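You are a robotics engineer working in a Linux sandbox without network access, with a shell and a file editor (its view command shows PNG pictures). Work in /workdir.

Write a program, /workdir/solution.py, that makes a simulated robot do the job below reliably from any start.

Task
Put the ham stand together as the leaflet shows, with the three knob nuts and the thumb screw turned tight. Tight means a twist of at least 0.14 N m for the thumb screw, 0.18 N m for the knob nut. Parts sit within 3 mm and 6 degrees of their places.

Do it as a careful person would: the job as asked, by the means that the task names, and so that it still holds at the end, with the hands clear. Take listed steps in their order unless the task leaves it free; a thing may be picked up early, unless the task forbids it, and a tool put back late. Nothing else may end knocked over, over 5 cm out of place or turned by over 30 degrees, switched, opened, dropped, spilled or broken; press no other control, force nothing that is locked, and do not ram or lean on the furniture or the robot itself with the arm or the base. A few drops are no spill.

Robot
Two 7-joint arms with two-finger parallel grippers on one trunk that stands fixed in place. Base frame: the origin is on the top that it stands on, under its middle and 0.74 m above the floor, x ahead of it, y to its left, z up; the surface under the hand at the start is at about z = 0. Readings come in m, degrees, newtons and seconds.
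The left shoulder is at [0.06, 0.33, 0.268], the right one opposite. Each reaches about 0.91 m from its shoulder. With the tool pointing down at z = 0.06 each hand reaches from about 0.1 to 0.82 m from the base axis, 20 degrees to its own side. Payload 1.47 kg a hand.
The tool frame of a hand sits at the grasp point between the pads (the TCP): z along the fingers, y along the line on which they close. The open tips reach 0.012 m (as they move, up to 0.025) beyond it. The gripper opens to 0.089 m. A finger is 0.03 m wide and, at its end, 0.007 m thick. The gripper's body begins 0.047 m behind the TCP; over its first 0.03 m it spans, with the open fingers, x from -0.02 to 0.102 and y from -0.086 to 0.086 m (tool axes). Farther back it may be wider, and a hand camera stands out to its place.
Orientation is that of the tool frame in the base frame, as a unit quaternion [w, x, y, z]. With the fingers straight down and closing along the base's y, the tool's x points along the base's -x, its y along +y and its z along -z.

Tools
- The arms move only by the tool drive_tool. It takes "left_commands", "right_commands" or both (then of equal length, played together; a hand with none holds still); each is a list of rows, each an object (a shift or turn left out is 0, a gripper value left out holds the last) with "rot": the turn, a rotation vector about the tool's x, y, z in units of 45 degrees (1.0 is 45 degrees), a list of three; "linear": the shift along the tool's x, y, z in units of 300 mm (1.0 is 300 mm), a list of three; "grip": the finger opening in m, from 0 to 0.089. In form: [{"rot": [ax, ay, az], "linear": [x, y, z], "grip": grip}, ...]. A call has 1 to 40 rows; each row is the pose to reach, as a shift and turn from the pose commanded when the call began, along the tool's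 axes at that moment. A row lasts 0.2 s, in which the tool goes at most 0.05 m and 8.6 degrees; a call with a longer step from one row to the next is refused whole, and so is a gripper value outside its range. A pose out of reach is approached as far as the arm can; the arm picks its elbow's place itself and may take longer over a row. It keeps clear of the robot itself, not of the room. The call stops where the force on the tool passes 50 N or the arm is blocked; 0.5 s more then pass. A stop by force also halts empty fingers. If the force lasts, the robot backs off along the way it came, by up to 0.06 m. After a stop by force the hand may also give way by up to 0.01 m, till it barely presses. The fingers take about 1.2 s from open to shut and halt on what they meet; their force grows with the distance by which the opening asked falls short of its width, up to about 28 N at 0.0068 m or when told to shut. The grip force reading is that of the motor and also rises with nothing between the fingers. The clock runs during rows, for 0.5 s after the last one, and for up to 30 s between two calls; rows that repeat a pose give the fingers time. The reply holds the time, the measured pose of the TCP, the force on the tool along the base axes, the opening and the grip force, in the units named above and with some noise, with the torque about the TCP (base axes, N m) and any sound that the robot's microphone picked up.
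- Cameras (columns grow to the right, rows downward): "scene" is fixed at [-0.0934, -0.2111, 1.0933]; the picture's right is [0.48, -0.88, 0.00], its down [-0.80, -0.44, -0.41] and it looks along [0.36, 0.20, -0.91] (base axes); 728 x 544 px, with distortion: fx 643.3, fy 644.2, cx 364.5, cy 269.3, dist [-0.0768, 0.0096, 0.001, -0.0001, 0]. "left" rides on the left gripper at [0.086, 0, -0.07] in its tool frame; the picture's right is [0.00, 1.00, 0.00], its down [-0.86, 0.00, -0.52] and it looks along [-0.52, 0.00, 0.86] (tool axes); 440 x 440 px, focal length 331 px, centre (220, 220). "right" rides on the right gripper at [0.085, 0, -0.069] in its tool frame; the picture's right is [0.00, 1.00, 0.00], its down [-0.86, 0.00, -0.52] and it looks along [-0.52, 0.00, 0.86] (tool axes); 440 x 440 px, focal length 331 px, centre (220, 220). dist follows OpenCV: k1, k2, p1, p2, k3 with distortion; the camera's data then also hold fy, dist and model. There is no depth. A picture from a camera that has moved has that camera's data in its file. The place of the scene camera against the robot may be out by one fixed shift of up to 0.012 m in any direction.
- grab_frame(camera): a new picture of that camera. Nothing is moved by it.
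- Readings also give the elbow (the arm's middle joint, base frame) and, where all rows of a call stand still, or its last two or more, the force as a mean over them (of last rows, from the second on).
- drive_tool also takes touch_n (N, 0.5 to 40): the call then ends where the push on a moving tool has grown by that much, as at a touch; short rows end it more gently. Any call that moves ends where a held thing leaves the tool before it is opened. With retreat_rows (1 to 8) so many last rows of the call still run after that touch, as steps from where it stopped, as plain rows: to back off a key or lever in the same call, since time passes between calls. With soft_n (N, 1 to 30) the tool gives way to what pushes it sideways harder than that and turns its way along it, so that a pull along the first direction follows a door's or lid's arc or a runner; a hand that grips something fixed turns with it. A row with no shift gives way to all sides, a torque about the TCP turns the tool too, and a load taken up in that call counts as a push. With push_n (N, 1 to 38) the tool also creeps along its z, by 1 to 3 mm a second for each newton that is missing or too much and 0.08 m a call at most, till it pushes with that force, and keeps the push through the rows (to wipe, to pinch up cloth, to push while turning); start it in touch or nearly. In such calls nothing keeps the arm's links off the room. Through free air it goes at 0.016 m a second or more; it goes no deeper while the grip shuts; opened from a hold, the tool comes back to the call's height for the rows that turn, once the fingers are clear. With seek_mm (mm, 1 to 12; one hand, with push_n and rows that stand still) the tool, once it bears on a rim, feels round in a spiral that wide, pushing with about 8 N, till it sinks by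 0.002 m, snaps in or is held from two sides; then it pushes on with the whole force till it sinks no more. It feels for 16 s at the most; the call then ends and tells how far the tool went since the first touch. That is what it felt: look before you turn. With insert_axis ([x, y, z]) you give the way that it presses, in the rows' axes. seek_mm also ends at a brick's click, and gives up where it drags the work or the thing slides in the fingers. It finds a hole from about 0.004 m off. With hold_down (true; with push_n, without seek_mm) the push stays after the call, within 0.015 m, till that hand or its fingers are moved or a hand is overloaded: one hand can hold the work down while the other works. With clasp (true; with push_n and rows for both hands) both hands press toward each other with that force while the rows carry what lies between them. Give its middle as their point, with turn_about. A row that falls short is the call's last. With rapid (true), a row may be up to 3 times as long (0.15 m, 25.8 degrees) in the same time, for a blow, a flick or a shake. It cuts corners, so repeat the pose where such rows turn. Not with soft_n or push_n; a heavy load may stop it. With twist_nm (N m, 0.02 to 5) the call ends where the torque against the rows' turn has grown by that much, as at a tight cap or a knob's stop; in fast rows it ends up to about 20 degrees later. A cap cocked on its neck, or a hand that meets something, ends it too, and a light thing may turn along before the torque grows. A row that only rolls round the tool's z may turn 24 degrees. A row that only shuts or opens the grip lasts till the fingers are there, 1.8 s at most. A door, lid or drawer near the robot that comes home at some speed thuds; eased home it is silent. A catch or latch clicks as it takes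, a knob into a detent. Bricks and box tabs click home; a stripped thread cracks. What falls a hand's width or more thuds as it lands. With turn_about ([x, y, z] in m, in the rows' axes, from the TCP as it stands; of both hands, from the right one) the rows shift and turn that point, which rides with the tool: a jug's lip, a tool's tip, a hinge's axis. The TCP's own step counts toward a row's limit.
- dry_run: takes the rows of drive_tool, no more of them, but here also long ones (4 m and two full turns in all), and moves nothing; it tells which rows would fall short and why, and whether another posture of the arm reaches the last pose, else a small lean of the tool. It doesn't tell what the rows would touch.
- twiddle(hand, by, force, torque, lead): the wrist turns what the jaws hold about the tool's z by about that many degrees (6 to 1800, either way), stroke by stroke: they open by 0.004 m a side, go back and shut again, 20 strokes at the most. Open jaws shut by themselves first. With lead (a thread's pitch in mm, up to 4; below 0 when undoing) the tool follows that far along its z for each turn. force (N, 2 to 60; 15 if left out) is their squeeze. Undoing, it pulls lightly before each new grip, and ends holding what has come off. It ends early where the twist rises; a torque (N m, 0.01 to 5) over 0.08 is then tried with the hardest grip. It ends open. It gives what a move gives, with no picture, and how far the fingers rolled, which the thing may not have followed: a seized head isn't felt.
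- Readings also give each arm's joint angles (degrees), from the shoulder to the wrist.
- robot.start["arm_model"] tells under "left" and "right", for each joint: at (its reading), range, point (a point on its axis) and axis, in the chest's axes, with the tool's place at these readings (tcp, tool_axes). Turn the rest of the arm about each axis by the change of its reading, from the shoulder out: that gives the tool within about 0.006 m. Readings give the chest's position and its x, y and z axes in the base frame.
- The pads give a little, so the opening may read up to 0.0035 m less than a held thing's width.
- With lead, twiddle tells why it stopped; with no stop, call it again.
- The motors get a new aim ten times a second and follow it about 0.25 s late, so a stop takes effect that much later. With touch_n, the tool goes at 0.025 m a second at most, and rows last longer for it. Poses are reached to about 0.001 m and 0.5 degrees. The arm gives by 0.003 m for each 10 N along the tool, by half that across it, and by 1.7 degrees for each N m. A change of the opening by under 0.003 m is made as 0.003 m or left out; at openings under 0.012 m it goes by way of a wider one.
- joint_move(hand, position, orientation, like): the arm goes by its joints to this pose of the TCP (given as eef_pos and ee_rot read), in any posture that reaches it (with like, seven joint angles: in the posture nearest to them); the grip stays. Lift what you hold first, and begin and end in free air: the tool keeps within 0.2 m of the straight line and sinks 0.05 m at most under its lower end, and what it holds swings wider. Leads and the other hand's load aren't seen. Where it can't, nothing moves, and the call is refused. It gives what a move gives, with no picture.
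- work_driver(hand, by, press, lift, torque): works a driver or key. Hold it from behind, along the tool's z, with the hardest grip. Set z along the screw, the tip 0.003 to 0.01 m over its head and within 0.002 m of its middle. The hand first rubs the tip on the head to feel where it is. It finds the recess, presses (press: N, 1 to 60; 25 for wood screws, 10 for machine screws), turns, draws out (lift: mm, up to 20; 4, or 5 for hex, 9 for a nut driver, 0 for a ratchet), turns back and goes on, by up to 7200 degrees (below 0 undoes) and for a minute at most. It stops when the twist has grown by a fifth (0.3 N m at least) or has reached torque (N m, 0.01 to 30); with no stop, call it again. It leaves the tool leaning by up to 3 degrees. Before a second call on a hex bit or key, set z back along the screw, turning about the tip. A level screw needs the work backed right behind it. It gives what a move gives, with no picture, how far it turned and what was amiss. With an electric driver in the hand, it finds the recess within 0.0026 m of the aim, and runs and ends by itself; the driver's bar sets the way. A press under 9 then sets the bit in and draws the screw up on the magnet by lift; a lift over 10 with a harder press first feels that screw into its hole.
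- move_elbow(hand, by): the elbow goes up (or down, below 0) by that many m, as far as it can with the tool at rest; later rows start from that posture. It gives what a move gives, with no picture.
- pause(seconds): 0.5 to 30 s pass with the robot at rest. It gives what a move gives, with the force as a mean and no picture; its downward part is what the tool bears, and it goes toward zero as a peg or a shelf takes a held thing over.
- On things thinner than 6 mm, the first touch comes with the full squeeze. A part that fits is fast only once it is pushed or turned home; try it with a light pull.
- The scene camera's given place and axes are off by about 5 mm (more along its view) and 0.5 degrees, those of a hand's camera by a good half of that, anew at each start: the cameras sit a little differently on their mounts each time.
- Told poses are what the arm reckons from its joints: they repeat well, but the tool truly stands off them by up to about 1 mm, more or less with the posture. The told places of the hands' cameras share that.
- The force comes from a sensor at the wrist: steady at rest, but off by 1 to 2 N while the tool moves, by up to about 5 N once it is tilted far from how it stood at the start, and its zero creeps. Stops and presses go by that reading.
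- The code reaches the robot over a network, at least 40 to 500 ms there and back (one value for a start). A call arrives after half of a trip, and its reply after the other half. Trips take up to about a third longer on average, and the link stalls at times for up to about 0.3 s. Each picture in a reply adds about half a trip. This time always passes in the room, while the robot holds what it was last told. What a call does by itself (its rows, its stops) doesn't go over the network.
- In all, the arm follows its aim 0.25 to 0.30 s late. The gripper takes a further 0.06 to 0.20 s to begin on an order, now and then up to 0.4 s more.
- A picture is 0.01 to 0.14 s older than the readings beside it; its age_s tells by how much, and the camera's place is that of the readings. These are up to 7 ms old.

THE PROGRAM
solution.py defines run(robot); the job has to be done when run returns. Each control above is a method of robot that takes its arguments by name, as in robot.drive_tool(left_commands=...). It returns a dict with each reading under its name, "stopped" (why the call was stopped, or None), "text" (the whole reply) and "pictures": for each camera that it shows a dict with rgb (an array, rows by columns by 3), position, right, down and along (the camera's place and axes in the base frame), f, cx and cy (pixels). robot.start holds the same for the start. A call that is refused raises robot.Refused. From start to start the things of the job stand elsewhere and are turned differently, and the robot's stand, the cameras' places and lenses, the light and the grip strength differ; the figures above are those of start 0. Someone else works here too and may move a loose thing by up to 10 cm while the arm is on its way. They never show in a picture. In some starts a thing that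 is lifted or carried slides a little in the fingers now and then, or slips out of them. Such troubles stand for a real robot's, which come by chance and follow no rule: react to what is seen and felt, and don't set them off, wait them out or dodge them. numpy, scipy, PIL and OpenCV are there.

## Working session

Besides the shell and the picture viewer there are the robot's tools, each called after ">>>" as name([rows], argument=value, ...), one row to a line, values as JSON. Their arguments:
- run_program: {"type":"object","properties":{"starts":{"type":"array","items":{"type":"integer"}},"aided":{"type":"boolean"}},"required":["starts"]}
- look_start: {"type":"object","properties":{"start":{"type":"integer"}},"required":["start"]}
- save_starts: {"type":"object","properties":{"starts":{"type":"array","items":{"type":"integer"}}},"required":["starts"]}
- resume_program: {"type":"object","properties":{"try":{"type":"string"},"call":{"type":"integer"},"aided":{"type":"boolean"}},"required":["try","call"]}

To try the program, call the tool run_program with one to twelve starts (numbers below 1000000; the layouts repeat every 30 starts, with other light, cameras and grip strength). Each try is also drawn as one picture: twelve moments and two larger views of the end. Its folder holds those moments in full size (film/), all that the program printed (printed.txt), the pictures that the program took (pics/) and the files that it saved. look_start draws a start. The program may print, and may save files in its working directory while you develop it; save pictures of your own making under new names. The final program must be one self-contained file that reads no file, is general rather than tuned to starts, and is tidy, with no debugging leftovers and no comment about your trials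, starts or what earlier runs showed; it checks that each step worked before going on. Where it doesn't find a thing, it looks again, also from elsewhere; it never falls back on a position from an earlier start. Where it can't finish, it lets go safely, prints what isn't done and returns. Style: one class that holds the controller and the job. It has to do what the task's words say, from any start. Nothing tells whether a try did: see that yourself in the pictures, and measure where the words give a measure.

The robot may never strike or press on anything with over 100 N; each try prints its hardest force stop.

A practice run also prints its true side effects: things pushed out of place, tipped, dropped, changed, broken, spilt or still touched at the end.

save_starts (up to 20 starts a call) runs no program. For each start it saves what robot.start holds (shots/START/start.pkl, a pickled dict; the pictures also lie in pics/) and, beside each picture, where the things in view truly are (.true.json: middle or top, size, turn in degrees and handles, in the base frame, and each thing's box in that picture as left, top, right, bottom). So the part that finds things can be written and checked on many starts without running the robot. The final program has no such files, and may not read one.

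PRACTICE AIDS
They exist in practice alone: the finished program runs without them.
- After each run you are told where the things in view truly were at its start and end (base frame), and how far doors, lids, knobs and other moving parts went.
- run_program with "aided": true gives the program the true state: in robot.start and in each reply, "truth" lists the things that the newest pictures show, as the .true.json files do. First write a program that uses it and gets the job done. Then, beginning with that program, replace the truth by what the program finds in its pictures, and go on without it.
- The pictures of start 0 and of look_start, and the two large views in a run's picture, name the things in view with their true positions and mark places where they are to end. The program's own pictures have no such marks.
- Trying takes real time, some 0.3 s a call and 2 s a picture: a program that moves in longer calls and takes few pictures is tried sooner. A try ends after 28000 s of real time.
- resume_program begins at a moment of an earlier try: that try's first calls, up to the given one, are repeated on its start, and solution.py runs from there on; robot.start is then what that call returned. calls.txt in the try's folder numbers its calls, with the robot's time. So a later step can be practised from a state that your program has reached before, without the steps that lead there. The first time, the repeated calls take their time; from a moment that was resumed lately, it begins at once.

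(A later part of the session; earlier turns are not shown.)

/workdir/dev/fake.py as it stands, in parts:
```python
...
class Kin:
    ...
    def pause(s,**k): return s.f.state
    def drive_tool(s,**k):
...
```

```bash
cd /workdir && sed -n 360,392p src/e_job.py; cat dev/fake.py; ls runs; grep -n "tighten\|strokes" runs/014_start61/dbg.txt | head -60 | cut -c1-260
```

```text
        """The ways to bring the part to a place with one grip, the best first: from a pose, or from where it is."""
        for most_lean in (8, 33, 66):
            found = []
            for hand in HANDS:
                if pose is None and part is self.held:
                    takings = [(part.grip, 0.0, self.reading("joint angles")[6])] * (hand == self.hand)
                else:
                    takings = self.takings(hand, part, part.pose if pose is None else pose, place, most_lean)
                if takings:
                    grips, first_costs, first_rolls = zip(*takings)
                    costs, rolls = self.handling(hand, part, place, grips, most_lean)
                    costs += first_costs + np.abs(rolls - first_rolls) / 800
                    found += [Record(cost=row.min(), hand=hand, grip=grips[row.argmin()], way=k, pose=place.poses[k])
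                              for k, row in enumerate(costs) if np.isfinite(row.min())]
            if found:
                return sorted(found, key=lambda plan: plan.cost)
        return []

    def free_spots(self, part, towards):
        """Spots of the table with room for the part, in easy reach of the shoulders nearest to it and to a point."""
        spots = np.array(list(itertools.product(np.arange(0.1, 0.7, 0.03), np.arange(-0.7, 0.7, 0.03), [0.0])))
        room = [cv2.pointPolygonTest(self.outline.astype(np.float32), (x, y), True) - 0.05 for x, y, _ in spots]
        room = np.min([room, *[box_distance(thing, spots) for thing in self.things(part)]], 0) - part.shape.radius
        costs = np.where(room > 0.012, 0.3 * np.exp(-np.abs(room) / 0.05), np.inf)
        for point in (part.pose[:3, 3], towards):
            shoulder = min((arm.shoulder for arm in self.arms.values()), key=lambda one: np.linalg.norm(one - point))
            costs += 9 * (np.linalg.norm(spots[:, :2] - shoulder[:2], axis=1) - 0.47) ** 2
            costs += 0.1 * np.linalg.norm(spots - point, axis=1)
        chosen = []
        while np.isfinite(costs.min()) and len(chosen) < 5:
            chosen.append(spots[costs.argmin()])
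            costs[np.linalg.norm(spots - chosen[-1], axis=1) < 0.08] = np.inf
        return chosen
# offline planning test: kinematic robot, perfect sight
exec(open('/workdir/dev/data.py').read()); src('a_geometry','b_shapes','c_vision','d_arms','e_job')
def layout(n):
    for d in SURVEYS:
        if int(d.split('start')[1])%30==n: return survey(d)[2]
    T={}
    for c in('scene','left','right'):
        j=json.load(open(f'/workdir/shots/{n}/pics/000_{c}.true.json')); j=j if isinstance(j,list) else j['things']
        for t in j: T[(t['name'],tuple(t['centre']))]=t
    return list(T.values())
class Kin:
    Refused=KeyError
    def __init__(s,st): s.start=dict(st)
    def put(s,h,P):
        f=s.f; x,y,z,w=Rotation.from_matrix(P[:3,:3]).as_quat(); f.state[h+'_eef_pos']=P[:3,3]; f.state[h+'_ee_rot']=[w,x,y,z]; f.state[h+'_joint angles']=postures(f.arms[h],P[None])[0][0]
    def joint_move(s,**k): s.put(k['hand'],quatpose(k['position'],k['orientation'])); s.f.t+=4; return s.f.state
    def move_elbow(s,**k): return s.f.state
    def pause(s,**k): return s.f.state
    def drive_tool(s,**k):
        f=s.f; h=f.hand; f.state['stopped']=None; f.t+=.8
        base=f.tool(); last=base; rows=k[h+'_commands']; assert 1<=len(rows)<=40; Ps=[]
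        for r in rows:
            P=base@shift(*np.array(r['linear'])*.3)@turn(*np.array(r['rot'])*45); d,a=apart(last,P); rv=rotation_vector(inverse(last)@P)
            assert d<=.05 and (a<=8.6 or (a<=24 and np.hypot(*rv[:2])<1)),(d,a); last=P; f.t+=.2; Ps.append(P)
            if 'grip' in r: f.state[h+'_width']=r['grip']+(0.011 if r['grip']>0 else .002)*(r['grip']<f.state[h+'_width']-.005 and len(rows)==1); f.t+=.7*(d<1e-6 and a<1e-3)
        if 'twist_nm' in k and f.nst>3: f.state['stopped']='twist'
        f.nst+='twist_nm' in k
        if 'touch_n' in k and f.held and f.held.kind!='board' and np.linalg.norm(rows[0]['linear'])*.3<.00101: last=shift(z=.006)@last
        q,st=postures(f.arms[h],np.array(Ps)); err=np.abs(forward(f.arms[h],q)[0]-np.array(Ps)).max()
        if err>.001: f.ev.append(f'!IK{err*1000:.0f}')
        s.put(h,last); return f.state
class Fake(HamStand):
    def __init__(s,n):
        st=pickle.load(open(f'/workdir/shots/{n}/start.pkl','rb')); r=Kin(st); r.f=s; super().__init__(r); s.n=n; s.t=0; s.ev=[]; s.nst=0
        s.j=[i for i,d in enumerate(SURVEYS) if int(d.split('start')[1])%30==n][0]
    def look(s): return Record(told=s.tool())
    def twist(s): return 1.0*(s.state[s.hand+'_width']<.035)
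    def take_stock(s,views):
        K,_=pickle.load(open(f'/workdir/tmp/known{s.j}.pkl','rb')); s.outline=np.array([[-.1,-.9],[.75,-.9],[.75,.9],[-.1,.9]]); n=0
        for k,P in K[3:]:
            t=thing_at(k,P); n+=k=="nut"; t.pose=shift(*P[:3,3])@turn(z=heading(P)) if k in RACK else settled(t,[],1)
            if k in RACK: t.pose[2,3]=RACK[k][2,3]; t.sunk=.03
            if k=='board': s.mounted['board']=t
            elif k in('leaflet','tray','rack'): s.fixtures.append(t)
            elif k!='nut' or n<4: s.loose.append(t)
        return True
    def sighted(s,t,*a,**k): return t.pose
    def sight_held(s,v): pass
    def check(s,step,seated): pass
    def grasp(s,part,plan):
        s.ev.append(f"{part.kind[:3]}:{plan.hand[0]}{lean(part.pose@plan.grip.pose):.0f}"+(f"w{plan.grip.width*1000:.0f}" if part.kind in('dish','cradle') else '')); super().grasp(part,plan)
        if part.kind=='board': s.ev[-1]+='(%.0f,%.0f)'%tuple(apart(part.pose,plan.pose)*np.array([1000,1]))
    def set_in(s,step,way):
        s.ev[-1]+=f">{lean(s.seats(step).poses[way]@s.held.grip.pose):.0f}"; super().set_in(step,way); s.note(s.held,s.seats(step).poses[way]); s.held.grip.pose=inverse(s.held.pose)@s.tool()
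    def put_down(s,pose): s.ev[-1]+=f">table{math.degrees(math.acos(min(1,pose[2,2]))):.0f}"; super().put_down(pose); 
    def screw_down(s,step):
        hand,arc=s.arc(step,s.seat(step),s.things(s.mounted[step.name])); s.ev[-1]+=f"/{hand[0]}{7.5*(len(arc)-1):.0f}"; s.nst=0; s.mounted[step.name].pose=shift(z=.007)@s.mounted[step.name].pose; super().screw_down(step)
if __name__=='__main__':
    for n in eval(sys.argv[1]):
        if n in (9,17,19,21): continue
        t=time.time(); f=Fake(n); f.work(); print(n,f'{f.t:.0f}s cpu{time.time()-t:.0f}',' '.join(f.ev),flush=True)
003_start0
004_start9
005_start9
006_start9
007_start9
008_start9
009_start23
009_start28
009_start4
009_start7
010_start9
011_start0
011_start31
011_start32
011_start33
011_start35
011_start36
011_start38
011_start40
011_start41
011_start42
011_start44
011_start48
012_start0
012_start43
012_start45
012_start46
012_start50
012_start52
012_start54
012_start55
012_start56
012_start57
012_start58
012_start59
013_start17
013_start19
013_start2
013_start6
014_start60
014_start61
014_start63
014_start64
014_start68
014_start84
112:69 134s drive strokes<screw_down l 40 {'twist_nm': 0.1} [178.5, -137.7, 68.3] y37.7 F [-0.1, 0.6, 0.1] T [-0.08, 0.0, 0.0] w 0.0389 0.2 j [16, -4, 125]  
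113:70 147s drive strokes<screw_down l 40 {'twist_nm': 0.1} [178.9, -137.6, 68.5] y37.8 F [0.0, 0.2, -0.3] T [-0.03, 0.01, -0.01] w 0.0392 0.0 j [16, -4, 125]  
114:71 159s drive strokes<screw_down l 40 {'twist_nm': 0.1} [178.9, -137.1, 66.5] y37.3 F [0.1, 0.3, 0.2] T [-0.03, 0.02, -0.01] w 0.0389 0.1 j [16, -4, 125]  
115:72 172s drive strokes<screw_down l 40 {'twist_nm': 0.1} [179.0, -137.2, 65.2] y37.4 F [0.2, 0.5, -0.1] T [-0.07, 0.03, -0.01] w 0.0395 0.0 j [17, -4, 125]  
116:73 186s drive strokes<screw_down l 40 {'twist_nm': 0.1} [178.6, -137.4, 64.3] y37.7 F [0.0, 0.2, -0.3] T [-0.02, 0.0, -0.01] w 0.0392 0.1 j [17, -4, 125]  
117:74 195s drive strokes<screw_down l 40 {'twist_nm': 0.1} [178.6, -137.6, 63.2] y-3.7 F [-0.1, 0.6, 0.2] T [-0.05, 0.03, 0.0] w 0.0305 24.0 j [17, 2, 126] stopped in row 24 (left hand): the torque grew by the amount asked 
118:75 196s drive fingers<tighten l 1  [178.6, -137.5, 63.1] y-3.7 F [0.12, 0.37, -0.31] T [-0.07, 0.04, -0.01] w 0.0389 0.0 j [17, 2, 126]  
119:76 198s drive move<tighten l 7  [178.6, -137.4, 63.0] y37.2 F [0.3, 0.4, 0.2] T [-0.05, 0.04, -0.01] w 0.0389 0.1 j [17, -3, 126]  
120:77 199s pause tighten<screw_down l 0  [178.6, -137.6, 63.2] y37.1 F [0.36, 0.27, 0.13] T [-0.04, 0.04, -0.01] w 0.0389 0.0 j [17, -3, 126]  
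121:78 200s drive fingers<tighten l 1  [178.8, -137.6, 63.3] y37.6 F [0.49, -0.01, 0.06] T [-0.03, 0.03, -0.05] w 0.0311 26.2 j [17, -3, 126]  
122:79 209s drive tighten<screw_down l 38 {'twist_nm': 0.3} [178.3, -137.5, 63.2] y-37.5 F [-1.2, 1.9, -0.2] T [-0.18, -0.29, 0.15] w 0.0311 26.0 j [17, 9, 126]  
123:80 210s pause tighten<screw_down l 0  [178.4, -137.4, 63.2] y-37.5 F [-1.44, 1.25, -0.3] T [-0.23, -0.29, 0.16] w 0.0311 25.9 j [17, 9, 126]  
124:   tighten -0.170
127:83 228s drive strokes<screw_down l 40 {'twist_nm': 0.1} [178.6, -137.2, 62.0] y37.6 F [0.3, 0.2, -0.3] T [-0.04, 0.05, -0.01] w 0.0389 0.2 j [17, -1, 126]  
128:84 232s drive strokes<screw_down l 40 {'twist_nm': 0.1} [179.0, -137.3, 62.0] y-6.9 F [0.2, 0.7, 0.5] T [0.03, 0.02, -0.06] w 0.0305 23.5 j [17, 6, 125] stopped in row 15 (left hand): the torque grew by the amount asked 
129:85 233s drive fingers<tighten l 1  [179.0, -137.3, 62.0] y-6.9 F [0.49, 0.22, -0.16] T [-0.04, 0.07, -0.01] w 0.0395 0.1 j [17, 6, 125]  
130:86 235s drive move<tighten l 7  [178.9, -137.6, 61.8] y37.2 F [0.6, 0.6, 0.0] T [-0.09, 0.1, -0.02] w 0.0395 0.1 j [17, 0, 125]  
131:87 236s pause tighten<screw_down l 0  [178.9, -137.6, 61.9] y37.2 F [0.59, 0.52, 0.0] T [-0.08, 0.1, -0.01] w 0.0395 0.1 j [17, 0, 125]  
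132:88 238s drive fingers<tighten l 1  [178.9, -137.5, 62.0] y37.2 F [0.55, 0.64, 0.23] T [-0.03, 0.2, 0.0] w 0.0311 25.9 j [17, 0, 125]  
133:89 243s drive tighten<screw_down l 38 {'twist_nm': 0.3} [178.6, -137.4, 61.9] y8.8 F [0.6, 0.4, -0.2] T [-0.34, 0.01, -0.2] w 0.0305 26.1 j [17, 4, 125] stopped in row 16 (left hand): the torque grew by the amount asked 
134:90 244s pause tighten<screw_down l 0  [178.6, -137.4, 61.9] y8.9 F [0.58, 0.4, 0.53] T [-0.36, -0.03, -0.09] w 0.0305 25.6 j [17, 4, 125]  
135:91 245s drive tighten<screw_down l 24 {'twist_nm': np.float64(0.22)} [178.7, -137.4, 61.9] y8.3 F [1.3, -1.0, -0.3] T [-0.15, 0.04, -0.24] w 0.0305 26.1 j [17, 4, 125] stopped in row 2 (left hand): the torque grew by the amount asked 
136:92 246s pause tighten<screw_down l 0  [178.7, -137.4, 61.9] y8.5 F [0.95, 0.42, 0.53] T [0.13, 0.07, -0.07] w 0.0305 26.1 j [17, 4, 125]  
137:93 247s drive tighten<screw_down l 23 {'twist_nm': np.float64(0.24)} [178.8, -137.4, 61.9] y7.8 F [1.2, -0.1, -0.6] T [-0.24, 0.08, -0.22] w 0.0305 25.3 j [17, 5, 125] stopped in row 3 (left hand): the torque grew by the amount asked 
138:94 248s pause tighten<screw_down l 0  [178.8, -137.4, 61.9] y8.1 F [0.67, 0.7, 0.03] T [0.19, 0.07, -0.03] w 0.0305 26.2 j [17, 4, 125]  
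139:95 249s drive tighten<screw_down l 23 {'twist_nm': np.float64(0.28)} [178.8, -137.4, 61.9] y6.8 F [1.0, 0.5, -0.5] T [-0.16, 0.07, -0.25] w 0.0305 25.1 j [17, 5, 125] stopped in row 3 (left hand): the torque grew by the amount asked 
140:96 250s pause tighten<screw_down l 0  [178.8, -137.4, 61.8] y7.2 F [0.54, 0.57, 0.23] T [-0.32, -0.01, -0.21] w 0.0305 25.5 j [17, 5, 125]  
141:97 251s drive tighten<screw_down l 23 {'twist_nm': np.float64(0.1)} [178.9, -137.4, 61.8] y6.8 F [0.8, 0.9, 0.0] T [-0.15, 0.07, -0.29] w 0.0305 25.7 j [17, 5, 125] stopped in row 2 (left hand): the torque grew by the amount asked 
142:98 252s pause tighten<screw_down l 0  [178.8, -137.4, 61.8] y7.1 F [0.69, 0.55, 0.38] T [0.13, 0.1, -0.05] w 0.0305 25.4 j [17, 5, 125]  
143:99 253s drive tighten<screw_down l 23 {'twist_nm': np.float64(0.26)} [178.9, -137.4, 61.8] y5.8 F [1.0, 0.4, -0.1] T [-0.1, 0.04, -0.19] w 0.0305 26.2 j [17, 5, 125] stopped in row 3 (left hand): the torque grew by the amount asked 
144:100 254s pause tighten<screw_down l 0  [178.9, -137.4, 61.8] y6.2 F [0.7, 0.52, 0.68] T [-0.04, 0.08, -0.1] w 0.0305 25.2 j [17, 5, 125]  
145:   tighten 0.090
148:103 259s drive strokes<screw_down l 40 {'twist_nm': 0.1} [180.3, -137.6, 61.9] y-35.0 F [0.7, 0.2, -0.5] T [-0.03, 0.11, -0.01] w 0.0384 0.0 j [18, 12, 125] stopped in row 6 (left hand): the torque grew by the amount asked 
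149:104 260s drive fingers<tighten l 1  [180.3, -137.6, 61.8] y-34.9 F [0.71, 0.17, -0.53] T [-0.03, 0.1, -0.01] w 0.0384 0.1 j [18, 12, 125]  
150:105 262s drive move<tighten l 11  [179.0, -137.2, 62.2] y37.5 F [0.4, 0.2, -0.1] T [-0.04, 0.06, -0.01] w 0.0384 0.1 j [17, 2, 125]  
151:106 264s pause tighten<screw_down l 0  [178.9, -137.2, 62.2] y37.5 F [0.38, 0.26, -0.11] T [-0.05, 0.06, -0.01] w 0.0384 0.1 j [17, 2, 125]  
152:107 265s drive fingers<tighten l 1  [179.7, -137.9, 62.5] y37.5 F [1.48, -0.94, -0.28] T [-0.07, 0.16, -0.08] w 0.0311 25.3 j [17, 2, 125]  
153:108 267s drive tighten<screw_down l 38 {'twist_nm': 0.3} [179.3, -138.0, 62.3] y28.4 F [2.0, -0.1, 0.2] T [-0.06, -0.01, -0.2] w 0.0305 26.0 j [17, 4, 125] stopped in row 6 (left hand): the torque grew by the amount asked 
154:109 268s pause tighten<screw_down l 0  [179.3, -138.0, 62.3] y28.6 F [1.39, 0.62, 0.54] T [-0.02, 0.04, -0.14] w 0.0305 25.7 j [17, 4, 125]  
155:110 269s drive tighten<screw_down l 34 {'twist_nm': np.float64(0.17)} [179.3, -138.0, 62.3] y28.1 F [0.8, 0.3, -0.2] T [-0.05, 0.03, -0.21] w 0.0305 26.0 j [17, 4, 125] stopped in row 2 (left hand): the torque grew by the amount asked 
156:111 270s pause tighten<screw_down l 0  [179.3, -138.1, 62.3] y28.5 F [0.42, 0.1, 0.43] T [0.04, 0.18, -0.1] w 0.0305 26.2 j [17, 4, 125]  
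157:112 271s drive tighten<screw_down l 33 {'twist_nm': np.float64(0.21)} [179.4, -138.0, 62.3] y27.9 F [1.0, 0.6, 0.2] T [0.06, 0.12, -0.15] w 0.0305 26.0 j [17, 4, 125] stopped in row 2 (left hand): the torque grew by the amount asked 
158:113 272s pause tighten<screw_down l 0  [179.4, -138.0, 62.3] y28.2 F [0.79, 0.71, 0.58] T [0.02, 0.08, -0.05] w 0.0305 25.5 j [17, 4, 125]  
159:114 273s drive tighten<screw_down l 33 {'twist_nm': np.float64(0.26)} [179.5, -138.0, 62.2] y27.5 F [0.3, 1.4, 0.6] T [-0.16, 0.02, -0.16] w 0.0305 25.5 j [17, 4, 125] stopped in row 2 (left hand): the torque grew by the amount asked 
160:115 274s pause tighten<screw_down l 0  [179.5, -138.0, 62.2] y27.8 F [0.4, 0.56, 0.65] T [-0.18, 0.02, -0.1] w 0.0305 25.9 j [17, 4, 125]  
161:116 275s drive tighten<screw_down l 33 {'twist_nm': np.float64(0.21)} [179.5, -138.0, 62.2] y27.5 F [0.3, 1.5, 0.7] T [-0.16, 0.07, -0.16] w 0.0305 26.0 j [17, 4, 125] stopped in row 3 (left hand): the torque grew by the amount asked 
162:117 276s pause tighten<screw_down l 0  [179.5, -138.0, 62.2] y27.7 F [0.32, 0.28, 0.54] T [-0.15, 0.12, -0.1] w 0.0305 26.0 j [17, 4, 125]  
163:118 277s drive tighten<screw_down l 33 {'twist_nm': np.float64(0.21)} [179.5, -137.9, 62.2] y27.4 F [0.6, 0.0, 0.1] T [0.08, 0.13, -0.17] w 0.0305 26.4 j [17, 4, 125] stopped in row 2 (left hand): the torque grew by the amount asked 
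164:119 278s pause tighten<screw_down l 0  [179.6, -137.9, 62.2] y27.7 F [0.29, 0.23, 0.6] T [0.06, 0.16, -0.06] w 0.0305 26.0 j [17, 4, 125]  
165:   tighten 0.050
168:122 294s drive strokes<screw_down l 40 {'twist_nm': 0.1} [179.6, -137.7, 62.1] y37.9 F [0.4, 0.7, -0.4] T [-0.11, 0.06, -0.01] w 0.0389 0.1 j [17, 5, 126]  
169:123 295s drive strokes<screw_down l 40 {'twist_nm': 0.1} [178.5, -137.9, 62.4] y19.8 F [-1.5, -1.1, -0.4] T [-0.16, 0.12, -0.1] w 0.0311 25.5 j [17, 8, 126] stopped in row 3 (left hand): the torque grew by the amount asked 
170:124 297s drive fingers<tighten l 1  [179.5, -137.4, 62.4] y20.4 F [0.33, 0.31, -0.32] T [-0.09, 0.12, -0.01] w 0.0392 0.1 j [17, 8, 126]  
171:125 298s drive move<tighten l 4  [179.0, -137.3, 61.9] y37.4 F [0.5, 0.4, -0.1] T [-0.07, 0.06, -0.01] w 0.0392 0.0 j [17, 5, 126]  
172:126 299s pause tighten<screw_down l 0  [178.7, -137.4, 62.1] y37.4 F [0.51, 0.47, -0.16] T [-0.07, 0.08, -0.01] w 0.0392 0.0 j [17, 5, 126]  
173:127 300s drive fingers<tighten l 1  [179.4, -138.0, 62.4] y37.5 F [1.25, -0.61, -0.14] T [-0.24, -0.1, -0.02] w 0.0311 25.8 j [17, 5, 126]  
174:128 302s drive tighten<screw_down l 38 {'twist_nm': 0.3} [179.3, -137.8, 62.5] y27.2 F [1.2, -0.5, 0.1] T [-0.07, 0.04, -0.2] w 0.0305 24.1 j [17, 7, 125] stopped in row 7 (left hand): the torque grew by the amount asked 
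175:129 303s pause tighten<screw_down l 0  [179.4, -137.8, 62.4] y27.5 F [0.31, -0.45, 0.35] T [-0.01, 0.14, -0.14] w 0.0305 25.0 j [17, 7, 125]  
176:130 304s drive tighten<screw_down l 33 {'twist_nm': np.float64(0.17)} [179.5, -137.7, 62.4] y26.9 F [0.6, 0.4, 0.0] T [-0.11, 0.04, -0.2] w 0.0305 25.0 j [17, 7, 125] stopped in row 2 (left hand): the torque grew by the amount asked 
177:131 305s pause tighten<screw_down l 0  [179.5, -137.7, 62.4] y27.2 F [0.46, 0.43, 0.7] T [0.04, 0.13, -0.11] w 0.0305 24.5 j [17, 7, 125]  
```

```bash
cd /workdir && grep -l twidd runs/*/calls.txt | head -30; for d in 005_start9 006_start9 007_start9 008_start9 010_start9 013_start17; do echo "## $d"; grep -n -i "twidd" runs/$d/calls.txt | head -8 | cut -c1-330; done; ls runs/013_start17 runs/014_start61
```

```text
runs/005_start9/calls.txt
runs/006_start9/calls.txt
runs/007_start9/calls.txt
## 005_start9
35:35 61.7 s twiddle
38:38 64.1 s twiddle
## 006_start9
35:35 55.9 s twiddle
37:37 72.9 s twiddle
## 007_start9
39:39 58.8 s twiddle
## 008_start9
## 010_start9
## 013_start17
runs/013_start17:
calls.txt
dbg.txt
film
film.png
fits.pkl
pics
printed.txt
solution.py

runs/014_start61:
calls.txt
dbg.txt
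film
film.png
fits.pkl
pics
printed.txt
solution.py
```

```bash
cd /workdir && grep -h -i -B1 -A1 "twidd" runs/013_start17/dbg.txt | head -40 | cut -c1-420; sed -n 85,92p runs/014_start61/calls.txt | cut -c1-300
```

```text
85 233.4 s drive_tool
86 235.4 s drive_tool
87 236.5 s pause
88 237.7 s drive_tool
89 243.0 s drive_tool
90 244.0 s pause
91 245.0 s drive_tool
92 246.1 s pause
```

```bash
cd /workdir && for d in 005_start9 006_start9 007_start9; do echo "## $d"; ls runs/$d; grep -h -i -B2 -A3 "twidd" runs/$d/printed.txt runs/$d/dbg.txt 2>/dev/null | head -30 | cut -c1-600; grep -n "twiddle" runs/$d/solution.py; done; for d in runs/014*; do echo $d; grep -m1 "twist_nm': 0.3.*stopped" $d/dbg.txt | cut -c1-120; done
```

```text
## 005_start9
calls.txt
film
film.png
log.pkl
pics
printed.txt
solution.py
chest position: [0.0001, -0.0, 0.2678]
chest axes: [[1.0, 0.0, 0.0], [0.0, 1.0, 0.0], [0.0, 0.0, 1.0]]
35 twiddle left [0.3376 0.3046 0.0676] err [0. 0. 0.] 0.0 the grip shut on nothing q [16.0, -19.4, -12.5, 166.6, -7.8, 32.7, -68.9] F [0.2, -0.5, 0.5] T [-0.02, 0.03, 0.03] w 0.0 22.7 t 61.7 {'fingers rolled': 99.0, 'strokes': 3, 'wall': 108.4}
   36 grab_frame 1.7
   37 grab_frame 1.9
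time_s: 61.7
--
stopped: the grip shut on nothing
[{'name': 'knob nut', 'centre': [0.126, 0.152, 0.01], 'size': [0.031, 0.031, 0.019], 'yaw': 79.0, 'tilt': 0, 'foot_top_z': [0.0, 0.019]}, {'name': 'knob nut', 'centre': [0.451, 0.166, 0.01], 'size': [0.031, 0.031, 0.019], 'yaw': -171.0, 'tilt': 0, 'foot_top_z': [0.0, 0.019]}, {'name': 'knob nut', 'centre': [0.444, 0.06, 0.01], 'size': [0.031, 0.031, 0.019], 'yaw': 162.0, 'tilt': 0, 'foot_top_z': [0.0, 0.019]}]
38 twiddle left [0.338  0.3045 0.0677] err [0. 0. 0.] 0.0 the jaws are shut, and hold nothing q [16.0, -19.4, -12.5, 166.5, -7.7, 32.7, -68.9] F [0.3, -0.4, 0.1] T [-0.02, 0.02, 0.03] w 0.0 23.0 t 64.1 {'fingers rolled': 0.0, 'strokes': 0, 'wall': 9.6}
   39 grab_frame 0.9
   40 grab_frame 1.8
time_s: 64.1
114:    b.call('twiddle',h,by=360,lead=1.25,torque=0.25); b.snap(h); b.snap('scene')
117:    b.call('twiddle',h,by=720,lead=1.25,torque=0.25); b.snap(h); b.snap('scene')
## 006_start9
calls.txt
film
film.png
log.pkl
pics
printed.txt
solution.py
   17 grab_frame 1.1
[{'name': 'knob nut', 'centre': [0.126, 0.152, 0.01], 'size': [0.031, 0.031, 0.019], 'yaw': 79.0, 'tilt': 0, 'foot_top_z': [0.0, 0.019]}, {'name': 'knob nut', 'centre': [0.451, 0.166, 0.01], 'size': [0.031, 0.031, 0.019], 'yaw': -171.0, 'tilt': 0, 'foot_top_z': [0.0, 0.019]}, {'name': 'knob nut', 'centre': [0.517, 0.126, 0.01], 'size': [0.031, 0.031, 0.019], 'yaw': 162.0, 'tilt': 0, 'foot_top_z': [0.0, 0.019]}]
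18 twiddle left [0.3386 0.3045 0.0641] err [0. 0. 0.] 0.0 the twist at the wrist rose to the torque asked for q [15.4, -17.9, -11.4, 166.0, -7.3, 32.4, -70.5] F [0.2, -0.9, 1.3] T [0.0, 0.03, 0.06] w 0.0139 0.0 t 55.9 {'fingers rolled': 83.0, 'strokes': 2, 'wall': 79.1}
   19 grab_frame 2.0
[{'name': 'knob nut', 'centre': [0.126, 0.152, 0.01], 'size': [0.031, 0.031, 0.019], 'yaw': 79.0, 'tilt': 0, 'foot_top_z': [0.0, 0.019]}, {'name': 'knob nut', 'centre': [0.451, 0.166, 0.01], 'size': [0.031, 0.031, 0.019], 'yaw': -171.0, 'tilt': 0, 'foot_top_z': [0.0, 0.019]}, {'name': 'knob nut', 'centre': [0.517, 0.126, 0.01], 'size': [0.031, 0.031, 0.019], 'yaw': 162.0, 'tilt': 0, 'foot_top_z': [0.0, 0.019]}]
20 twiddle left [0.3386 0.3041 0.0655] err [0. 0. 0.] 0.0 the twist at the wrist rose to the torque asked for q [15.7, -17.7, -11.0, 165.3, -8.9, 33.8, -72.7] F [0.4, -0.4, 0.3] T [-0.01, 0.04, 0.03] w 0.0139 0.1 t 72.9 {'fingers rolled': 1.0, 'strokes': 2, 'wall': 79.0}
   21 grab_frame 1.8
[{'name': 'knob nut', 'centre': [0.126, 0.152, 0.01], 'size': [0.031, 0.031, 0.019], 'yaw': 79.0, 'tilt': 0, 'foot_top_z': [0.0, 0.019]}, {'name': 'knob nut', 'centre': [0.451, 0.166, 0.01], 'size': [0.031, 0.031, 0.019], 'yaw': -171.0, 'tilt': 0, 'foot_top_z': [0.0, 0.019]}, {'name': 'knob nut', 'centre': [0.517, 0.126, 0.01], 'size': [0.031, 0.031, 0.019], 'yaw': 162.0, 'tilt': 0, 'foot_top_z': [0.0, 0.019]}]
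106:        b.call('twiddle',h,by=by,lead=1.25,torque=0.25); o=b.snap(h)
## 007_start9
calls.txt
film
film.png
log.pkl
pics
printed.txt
solution.py
   11 grab_frame 0.9
{'name': 'knob nut', 'centre': [0.339, 0.306, 0.052], 'size': [0.031, 0.031, 0.019], 'yaw': -164.0, 'tilt': 1, 'foot_top_z': [0.043, 0.062]}
12 twiddle left [0.3415 0.3016 0.0799] err [0. 0. 0.] 0.0 the twist at the wrist rose to the torque asked for q [24.9, -21.2, -20.7, 164.2, -14.5, 37.5, -103.6] F [2.7, 0.2, 1.5] T [-0.01, 0.18, -0.05] w 0.0464 0.0 t 58.8 {'fingers rolled': 132.0, 'strokes': 3, 'wall': 64.8}
   13 grab_frame 1.5
{'name': 'knob nut', 'centre': [0.391, 0.299, 0.01], 'size': [0.031, 0.031, 0.019], 'yaw': 50.0, 'tilt': 180, 'foot_top_z': [0.0, 0.019]}
104:        b.call('twiddle',h,by=by,lead=1.25,torque=0.25); o=b.snap(h)
runs/014_start60
101 240s drive tighten<screw_down r 40 {'twist_nm': 0.3} [234.8, 183.9, 63.0] y157.0 F [0.4, 0.0, 0.2] T [-0.01, 0.01, -
runs/014_start61
89 243s drive tighten<screw_down l 38 {'twist_nm': 0.3} [178.6, -137.4, 61.9] y8.8 F [0.6, 0.4, -0.2] T [-0.34, 0.01, -0
runs/014_start63
99 295s drive tighten<screw_down r 34 {'twist_nm': 0.3} [249.8, 209.1, 62.2] y29.5 F [0.7, 0.2, 0.5] T [-0.17, 0.07, -0.
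runs/014_start64
116 303s drive tighten<screw_down r 38 {'twist_nm': 0.3} [235.0, 234.6, 62.6] y34.4 F [-0.5, -0.9, 2.0] T [-0.05, -0.02,
runs/014_start68
91 261s drive tighten<screw_down r 38 {'twist_nm': 0.3} [233.7, 185.7, 61.4] y36.3 F [0.1, -1.6, 0.1] T [0.02, -0.06, -0
runs/014_start84
86 228s drive tighten<screw_down r 38 {'twist_nm': 0.3} [234.2, 184.8, 62.1] y30.1 F [-0.1, -0.9, 0.7] T [0.03, 0.1, -0.
```

```bash
cd /workdir && cat > dev/x1.py <<'E'
import numpy as np, math
from scipy.spatial.transform import Rotation
def run(robot):
    f=open('dbg.txt','w'); S=[robot.start]
    def yaw(o):
        m=Rotation.from_quat(np.roll(o['left_ee_rot'],-1)).as_matrix(); return math.degrees(math.atan2(m[1,0],m[0,0]))
    def log(tag,o):
        S[0]=o
        extra={k:v for k,v in o.items() if not k.startswith(('left_','right_','chest','text','truth','pic','stopped','time_s')) and 'joints allow' not in k}
        print(tag,o['time_s'],np.round(np.array(o['left_eef_pos'])*1000,1).tolist(),'y%.1f'%yaw(o),'F',o['left_contact_force'],'T',o['left_torque'],o['left_width'],o['left_gripper_force'],o['stopped'] or '',extra or '',file=f,flush=True); return o
    def roll(tag,degs,grip=None,**k):
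        rows=[dict(rot=[0,0,d/45],linear=[0,0,0]) for d in degs]
        if grip is not None:
            for r,g in zip(rows,grip if isinstance(grip,list) else [grip]*len(rows)): r['grip']=g
        return log(tag,robot.drive_tool(left_commands=rows,**k))
    def truth(tag):
        o=robot.grab_frame(camera='left')
        print(tag,[(t['name'],t['centre'],t['yaw']) for t in o.get('truth',[]) if t['name'] in('knob nut','ham stand board')],file=f,flush=True)
    def back_to(y):
        roll('open',[0],0.039); d=yaw(S[0])-y; n=max(1,int(abs(d)/20)+1); roll('back',[d*(k+1)/n for k in range(n)]); roll('shut',[0],0.02)
    def curve(tag,step,n,limit):
        for k in range(n):
            o=roll(tag,[step,step]); 
            if abs(o['left_torque'][2])>limit: break
    truth('t0')
    roll('shut',[0],0.02)
    curve('up',2,25,0.33)
    for k in range(3): log('rest',robot.pause(seconds=0.5))
    truth('t1')
    curve('down',-1,12,9)
    truth('t2')
    back_to(20)
    log('twiddle',robot.twiddle(hand='left',by=40,lead=1.25,torque=0.3)); print(S[0]['text'][:300],file=f)
    truth('t3')
    roll('shut',[0],0.02)
    curve('down',-1,8,9)
    roll('down',[-10,-20,-25]); truth('t4')
    roll('fast',[22,44,66,66],twist_nm=0.3); truth('t5')
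    log('rest',robot.pause(seconds=0.5))
    curve('down',-1,8,9); truth('t6')
    back_to(35)
    for t in (0.3,0.3,0.4,0.5,0.6,0.8,1.0):
        roll('twist%.1f'%t,[1.5*(k+1) for k in range(16)],twist_nm=t); truth('t')
    curve('down',-1,8,9); truth('t7')
    roll('open',[0],0.045)
E
cp dev/x1.py solution.py
```

```text
(no output)
```

>>> resume_program(try="014_start61", call=87, aided=true)

```text
start 61: the program ran to its end; ended at 343 s after 92 calls; force stops 0; side effects: none; picture: runs/015_start61/film.png
truly, at the start (base frame, m): ham stand board middle [0.244, -0.271, 0.029], turned -88.0 degrees; column middle [0.414, -0.018, 0.043], turned -2.0 degrees; square arm middle [0.205, 0.075, 0.067], turned -90.0 degrees; hoop middle [0.29, 0.075, 0.063], turned -90.0 degrees; cradle block middle [0.11, -0.58, 0.01], turned 23.0 degrees; swivel cradle middle [0.064, -0.767, 0.031], turned 163.0 degrees; drip dish middle [0.474, -0.638, 0.012], turned 98.0 degrees; knob nut middle [0.0, -0.092, 0.01], turned -44.0 degrees; knob nut middle [0.376, -0.168, 0.01], turned -147.0 degrees; knob nut middle [0.431, -0.379, 0.01], turned 152.0 degrees; thumb screw middle [0.355, -0.781, 0.019], turned -99.0 degrees; leaflet middle [0.605, -0.249, 0.133], turned -90.0 degrees
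truly, at the end (base frame, m): ham stand board middle [0.245, -0.27, 0.029], turned -88.0 degrees; column middle [0.242, -0.135, 0.069], turned -89.0 degrees; square arm middle [0.205, 0.075, 0.067], turned -90.0 degrees; cradle block middle [0.11, -0.58, 0.01], turned 23.0 degrees; swivel cradle middle [0.064, -0.767, 0.031], turned 163.0 degrees; drip dish middle [0.474, -0.638, 0.012], turned 98.0 degrees; knob nut middle [0.0, -0.092, 0.01], turned -44.0 degrees; knob nut middle [0.181, -0.137, 0.04], turned 163.0 degrees; knob nut middle [0.431, -0.379, 0.01], turned 152.0 degrees; thumb screw middle [0.355, -0.781, 0.019], turned -99.0 degrees; leaflet middle [0.605, -0.249, 0.133], turned -90.0 degrees
```

```bash
cd /workdir; cat runs/015_start61/dbg.txt | sed 's/stopped in row/STOP/; s/(left hand): the torque grew by the amount asked//; s/ham stand board/B/; s/knob nut/N/g' | cut -c1-250
```

```text
t0 [('B', [0.244, -0.27, 0.029], -88.0), ('N', [0.0, -0.092, 0.01], -44.0), ('N', [0.179, -0.138, 0.041], -171.0), ('N', [0.431, -0.379, 0.01], 152.0)]
shut 237.8 [179.0, -137.6, 61.9] y37.2 F [0.2, 1.4, 0.7] T [-0.12, 0.11, -0.07] 0.0311 25.9  
up 238.8 [179.0, -137.6, 61.9] y35.5 F [0.1, -0.2, -0.2] T [0.02, 0.03, 0.06] 0.0311 25.5  
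up 239.9 [179.0, -137.6, 61.9] y33.4 F [0.2, 0.1, -0.1] T [-0.08, 0.09, -0.02] 0.0311 26.0  
up 240.9 [179.0, -137.6, 61.8] y31.4 F [0.3, 1.7, 1.9] T [0.04, 0.22, 0.05] 0.0311 25.8  
up 241.9 [179.0, -137.6, 61.8] y29.5 F [0.7, -0.7, -0.2] T [-0.03, 0.0, 0.11] 0.0311 25.6  
up 242.9 [179.0, -137.6, 61.8] y27.7 F [0.6, 0.0, -0.2] T [-0.02, 0.02, 0.1] 0.0311 26.3  
up 244.0 [179.0, -137.5, 61.8] y25.7 F [0.4, -0.5, -0.4] T [-0.09, 0.02, 0.18] 0.0311 26.2  
up 245.0 [179.2, -137.4, 61.8] y23.8 F [1.0, -0.5, -0.1] T [-0.04, 0.07, 0.15] 0.0311 26.1  
up 246.0 [179.3, -137.4, 61.8] y21.6 F [0.5, 0.4, -0.2] T [-0.08, 0.07, 0.1] 0.0311 26.2  
up 247.1 [178.8, -137.6, 61.8] y19.3 F [0.6, 0.0, -0.2] T [-0.14, 0.0, 0.03] 0.0308 25.7  
up 248.1 [178.7, -137.6, 61.8] y17.5 F [0.4, 0.9, 0.4] T [-0.04, 0.13, -0.01] 0.0308 26.1  
up 249.1 [178.8, -137.6, 61.8] y15.6 F [0.2, 1.7, 1.3] T [0.04, 0.13, 0.13] 0.0305 25.9  
up 250.1 [178.8, -137.5, 61.8] y13.8 F [0.2, 0.5, -0.1] T [-0.01, 0.12, 0.12] 0.0305 26.3  
up 251.1 [178.9, -137.5, 61.8] y11.8 F [-0.1, 0.7, 0.1] T [-0.12, 0.0, 0.2] 0.0305 25.8  
up 252.2 [179.0, -137.5, 61.8] y9.9 F [0.4, 0.8, 0.3] T [-0.04, 0.15, 0.25] 0.0305 26.1  
up 253.2 [179.1, -137.4, 61.8] y8.1 F [0.8, 0.2, -0.2] T [0.13, 0.13, 0.24] 0.0305 25.6  
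up 254.2 [179.0, -137.4, 61.8] y5.8 F [0.5, 1.0, 0.0] T [-0.12, 0.04, 0.23] 0.0305 25.6  
up 255.3 [179.1, -137.4, 61.8] y4.1 F [0.9, -0.8, -0.6] T [-0.11, 0.13, 0.26] 0.0305 25.5  
up 256.3 [179.1, -137.4, 61.8] y1.9 F [0.3, 0.8, 0.0] T [-0.04, 0.02, 0.34] 0.0305 25.5  
rest 257.4 [179.1, -137.5, 61.8] y1.7 F [0.7, 0.9, 0.7] T [0.21, 0.07, 0.15] 0.0305 26.0  
rest 258.5 [179.1, -137.5, 61.8] y1.7 F [0.5, 1.8, 0.5] T [-0.21, 0.05, 0.22] 0.0305 25.7  
rest 259.5 [179.1, -137.4, 61.7] y1.6 F [0.8, 0.2, -0.1] T [0.15, 0.09, 0.03] 0.0305 25.3  
t1 [('B', [0.244, -0.27, 0.029], -88.0), ('N', [0.0, -0.092, 0.01], -44.0), ('N', [0.179, -0.138, 0.041], 168.0), ('N', [0.431, -0.379, 0.01], 152.0)]
down 260.7 [179.1, -137.4, 61.7] y1.9 F [1.1, -0.6, -0.2] T [-0.17, 0.1, -0.19] 0.0305 25.7  
down 261.7 [178.9, -137.5, 61.7] y3.0 F [0.3, 1.0, 0.1] T [-0.13, 0.1, -0.27] 0.0305 25.4  
down 262.7 [178.9, -137.5, 61.7] y3.7 F [0.3, 0.6, 0.8] T [0.21, 0.06, -0.2] 0.0305 25.5  
down 263.7 [178.8, -137.5, 61.7] y4.9 F [0.8, 0.1, -0.5] T [-0.29, 0.07, -0.28] 0.0305 25.3  
down 264.7 [178.8, -137.5, 61.7] y6.0 F [0.9, -0.7, -0.4] T [-0.23, 0.0, -0.25] 0.0305 25.4  
down 265.8 [178.8, -137.5, 61.7] y6.7 F [0.6, 0.2, -0.4] T [-0.37, 0.01, -0.22] 0.0305 25.5  
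down 266.8 [178.7, -137.5, 61.7] y8.1 F [0.0, 1.8, 0.6] T [-0.29, 0.02, -0.21] 0.0305 25.5  
down 267.8 [178.7, -137.5, 61.7] y8.8 F [0.2, 1.7, 1.9] T [0.12, 0.15, -0.21] 0.0305 25.5  
down 269.0 [178.7, -137.5, 61.6] y9.8 F [0.7, -0.6, -0.3] T [0.21, 0.12, -0.15] 0.0305 25.8  
down 270.0 [178.7, -137.6, 61.6] y11.1 F [1.0, -1.0, -0.3] T [0.0, 0.05, -0.13] 0.0305 25.4  
down 271.1 [178.7, -137.6, 61.6] y11.9 F [0.2, 2.2, 1.4] T [-0.18, 0.15, -0.19] 0.0305 25.7  
down 272.1 [178.7, -137.6, 61.6] y13.0 F [1.0, -0.7, -0.2] T [0.2, 0.16, -0.12] 0.0305 26.1  
t2 [('B', [0.244, -0.27, 0.029], -88.0), ('N', [0.0, -0.092, 0.01], -44.0), ('N', [0.179, -0.138, 0.041], 176.0), ('N', [0.431, -0.379, 0.01], 152.0)]
open 273.2 [178.8, -137.6, 61.6] y13.4 F [0.7, 0.4, -0.1] T [-0.07, 0.1, -0.01] 0.0395 0.0  
back 274.1 [178.8, -137.6, 61.5] y20.0 F [0.1, 0.2, -0.3] T [-0.04, 0.01, -0.01] 0.0395 0.0  
shut 275.5 [178.7, -137.6, 61.6] y19.9 F [0.6, -1.0, -0.2] T [0.03, 0.04, 0.04] 0.0311 26.3  
twiddle 288.0 [179.3, -137.6, 61.4] y5.7 F [0.2, 0.1, -0.4] T [-0.02, 0.03, -0.01] 0.0465 0.1 the twist at the wrist rose to the torque asked for {'fingers rolled': 9.0, 'strokes': 2}
time_s: 288.0
left_eef_pos: [0.1793, -0.1376, 0.0614]
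left_ee_rot: [-0.003, 0.999, 0.05, -0.003]
left_contact_force: [0.2, 0.1, -0.4]
left_mean force: [0.2, 0.21, -0.24]
left_torque: [-0.02, 0.03, -0.01]
left_width: 0.0465
left_gripper_force: 0.1
left_joint angles: [70.0, 17.4, 5.6, 124.9, -2.4, 38.
t3 [('B', [0.244, -0.27, 0.029], -88.0), ('N', [0.0, -0.092, 0.01], -44.0), ('N', [0.179, -0.138, 0.041], 170.0), ('N', [0.431, -0.379, 0.01], 152.0)]
shut 289.5 [179.3, -137.5, 61.4] y5.7 F [0.1, 0.0, -0.3] T [-0.37, 0.0, -0.06] 0.0305 25.8  
down 290.5 [179.2, -137.5, 61.4] y6.3 F [0.1, 2.2, 1.4] T [-0.06, 0.03, -0.22] 0.0305 25.8  
down 291.6 [179.2, -137.5, 61.4] y7.2 F [0.2, 2.2, 1.7] T [-0.01, 0.09, -0.22] 0.0305 25.6  
down 292.6 [179.2, -137.5, 61.4] y8.5 F [0.3, 2.3, 1.5] T [0.0, 0.1, -0.21] 0.0305 25.6  
down 293.6 [179.2, -137.5, 61.4] y9.3 F [0.2, 1.9, 1.6] T [0.1, 0.11, -0.18] 0.0305 25.6  
down 294.8 [179.2, -137.5, 61.3] y10.3 F [0.3, 2.1, 0.8] T [-0.2, 0.1, -0.21] 0.0305 26.2  
down 295.8 [179.2, -137.5, 61.3] y11.3 F [0.6, 1.2, 1.3] T [0.18, 0.21, -0.15] 0.0305 26.3  
down 296.8 [179.2, -137.5, 61.3] y12.3 F [1.0, -1.4, -0.1] T [-0.1, 0.02, -0.14] 0.0305 25.9  
down 297.9 [179.1, -137.3, 61.4] y13.4 F [0.2, 0.4, -0.2] T [-0.36, -0.03, -0.19] 0.0305 26.0  
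down 299.1 [179.0, -137.3, 61.5] y38.5 F [-0.2, 0.4, 0.4] T [0.1, 0.08, -0.09] 0.0305 26.4  
t4 [('B', [0.244, -0.27, 0.029], -88.0), ('N', [0.0, -0.092, 0.01], -44.0), ('N', [0.179, -0.138, 0.041], -158.0), ('N', [0.431, -0.379, 0.01], 152.0)]
fast 300.4 [178.5, -137.4, 61.4] y2.1 F [-0.4, -0.4, -0.8] T [-0.12, 0.06, -0.18] 0.0305 25.5 STOP 4 ; the commanded pose is now the measured one 
t5 [('B', [0.244, -0.27, 0.029], -88.0), ('N', [0.0, -0.092, 0.01], -44.0), ('N', [0.179, -0.137, 0.04], 165.0), ('N', [0.431, -0.379, 0.01], 152.0)]
rest 301.6 [178.5, -137.4, 61.3] y2.2 F [-2.2, 1.5, -0.6] T [-0.38, 0.07, -0.17] 0.0305 26.0  
down 302.6 [178.6, -137.4, 61.3] y2.9 F [-1.8, -0.6, -0.7] T [-0.37, 0.06, -0.37] 0.0305 26.1  
down 303.6 [178.6, -137.4, 61.3] y3.9 F [-2.0, -0.3, 0.4] T [0.18, 0.21, -0.23] 0.0305 26.1  
down 304.6 [178.6, -137.5, 61.3] y5.0 F [-2.7, 0.3, -0.1] T [-0.35, 0.1, -0.32] 0.0305 26.1  
down 305.6 [178.6, -137.4, 61.3] y6.1 F [-2.2, -2.3, -0.3] T [0.14, 0.14, -0.22] 0.0305 26.0  
down 306.8 [178.6, -137.5, 61.3] y7.0 F [-2.8, -0.6, 0.8] T [0.19, 0.2, -0.24] 0.0305 26.1  
down 307.8 [178.7, -137.4, 61.2] y8.1 F [-2.7, -0.8, -0.3] T [-0.41, 0.05, -0.27] 0.0308 26.4  
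down 308.8 [178.7, -137.4, 61.2] y9.2 F [-3.4, 0.2, 0.4] T [-0.31, 0.01, -0.27] 0.0308 25.5  
down 310.0 [178.7, -137.4, 61.2] y10.1 F [-2.8, -2.2, -0.1] T [0.0, 0.15, -0.24] 0.0308 25.3  
t6 [('B', [0.244, -0.27, 0.029], -88.0), ('N', [0.0, -0.092, 0.01], -44.0), ('N', [0.179, -0.137, 0.041], 172.0), ('N', [0.431, -0.379, 0.01], 152.0)]
open 312.2 [178.8, -137.4, 61.2] y10.1 F [0.5, 0.7, -0.2] T [-0.1, 0.08, -0.01] 0.0389 0.1  
back 313.3 [179.3, -136.8, 60.9] y35.5 F [0.2, 0.4, 0.0] T [-0.06, 0.04, 0.0] 0.0389 0.0  
shut 314.5 [179.6, -136.9, 61.0] y35.6 F [0.5, 1.0, 1.7] T [0.14, 0.18, 0.01] 0.0305 25.5  
twist0.3 316.1 [179.6, -136.9, 61.0] y31.9 F [1.2, 0.9, 1.2] T [0.12, 0.16, -0.18] 0.0305 25.4 STOP 4 ; the commanded pose is now the measured one 
t [('B', [0.244, -0.27, 0.029], -88.0), ('N', [0.0, -0.092, 0.01], -44.0), ('N', [0.179, -0.137, 0.041], 168.0), ('N', [0.431, -0.379, 0.01], 152.0)]
twist0.3 317.2 [179.5, -136.9, 61.0] y31.3 F [0.5, 0.6, 0.0] T [-0.03, -0.03, -0.26] 0.0305 25.7 STOP 3 ; the commanded pose is now the measured one 
t [('B', [0.244, -0.27, 0.029], -88.0), ('N', [0.0, -0.092, 0.01], -44.0), ('N', [0.179, -0.137, 0.041], 167.0), ('N', [0.431, -0.379, 0.01], 152.0)]
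twist0.4 318.5 [179.6, -136.9, 61.0] y30.4 F [0.4, 0.9, 0.3] T [-0.09, 0.05, -0.2] 0.0305 25.6 STOP 3 ; the commanded pose is now the measured one 
t [('B', [0.244, -0.27, 0.029], -88.0), ('N', [0.0, -0.092, 0.01], -44.0), ('N', [0.179, -0.137, 0.041], 167.0), ('N', [0.431, -0.379, 0.01], 152.0)]
twist0.5 320.4 [180.0, -136.6, 60.8] y27.0 F [0.7, -0.5, -0.1] T [0.1, 0.06, -0.09] 0.0305 25.7 STOP 4 ; the commanded pose is now the measured one 
t [('B', [0.244, -0.27, 0.029], -88.0), ('N', [0.0, -0.092, 0.01], -44.0), ('N', [0.179, -0.137, 0.04], 165.0), ('N', [0.431, -0.379, 0.01], 152.0)]
twist0.6 325.1 [179.9, -136.9, 60.8] y3.4 F [0.5, -0.1, 0.0] T [-0.16, -0.01, 0.09] 0.0308 26.2  
t [('B', [0.244, -0.27, 0.029], -88.0), ('N', [0.0, -0.092, 0.01], -44.0), ('N', [0.179, -0.137, 0.04], 163.0), ('N', [0.431, -0.379, 0.01], 152.0)]
twist0.8 329.5 [179.8, -137.5, 61.2] y-20.5 F [1.2, -1.9, -0.4] T [-0.06, 0.03, 0.16] 0.0311 25.4  
t [('B', [0.244, -0.27, 0.029], -88.0), ('N', [0.0, -0.092, 0.01], -44.0), ('N', [0.179, -0.137, 0.04], 163.0), ('N', [0.431, -0.379, 0.01], 152.0)]
twist1.0 333.1 [181.4, -135.9, 60.9] y-37.3 F [0.5, 2.1, 2.0] T [-0.11, -0.01, 0.09] 0.0305 25.4 STOP 13 ; the commanded pose is now the measured one 
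t [('B', [0.245, -0.27, 0.029], -88.0), ('N', [0.0, -0.092, 0.01], -44.0), ('N', [0.181, -0.137, 0.04], 160.0), ('N', [0.431, -0.379, 0.01], 152.0)]
down 334.2 [181.3, -135.9, 61.0] y-36.7 F [0.7, 0.8, 0.7] T [-0.06, 0.05, -0.26] 0.0305 25.8  
down 335.3 [181.3, -136.0, 61.0] y-35.7 F [0.7, 0.8, 0.1] T [-0.01, 0.0, -0.12] 0.0305 25.8  
down 336.3 [181.3, -136.0, 60.9] y-34.8 F [0.3, 1.1, 0.2] T [-0.14, -0.04, -0.29] 0.0305 25.2  
down 337.3 [181.3, -136.0, 60.9] y-33.8 F [-0.2, 1.4, 1.6] T [0.16, -0.13, -0.18] 0.0305 25.6  
down 338.3 [181.3, -136.0, 60.9] y-33.0 F [0.0, 0.4, 0.0] T [-0.07, -0.05, -0.43] 0.0305 25.7  
down 339.4 [181.3, -135.9, 60.9] y-32.0 F [0.3, -1.0, -0.3] T [-0.12, 0.0, -0.38] 0.0305 25.1  
down 340.4 [181.3, -135.9, 60.9] y-30.8 F [0.1, -0.7, -0.4] T [-0.25, 0.03, -0.34] 0.0305 25.4  
down 341.4 [181.2, -135.9, 60.9] y-29.8 F [0.2, -0.1, 0.2] T [0.23, -0.03, -0.36] 0.0305 25.9  
t7 [('B', [0.245, -0.27, 0.029], -88.0), ('N', [0.0, -0.092, 0.01], -44.0), ('N', [0.181, -0.137, 0.04], 163.0), ('N', [0.431, -0.379, 0.01], 152.0)]
open 342.8 [181.3, -135.8, 60.8] y-29.2 F [0.6, 0.4, -0.5] T [-0.06, 0.09, -0.01] 0.0448 0.0  
```

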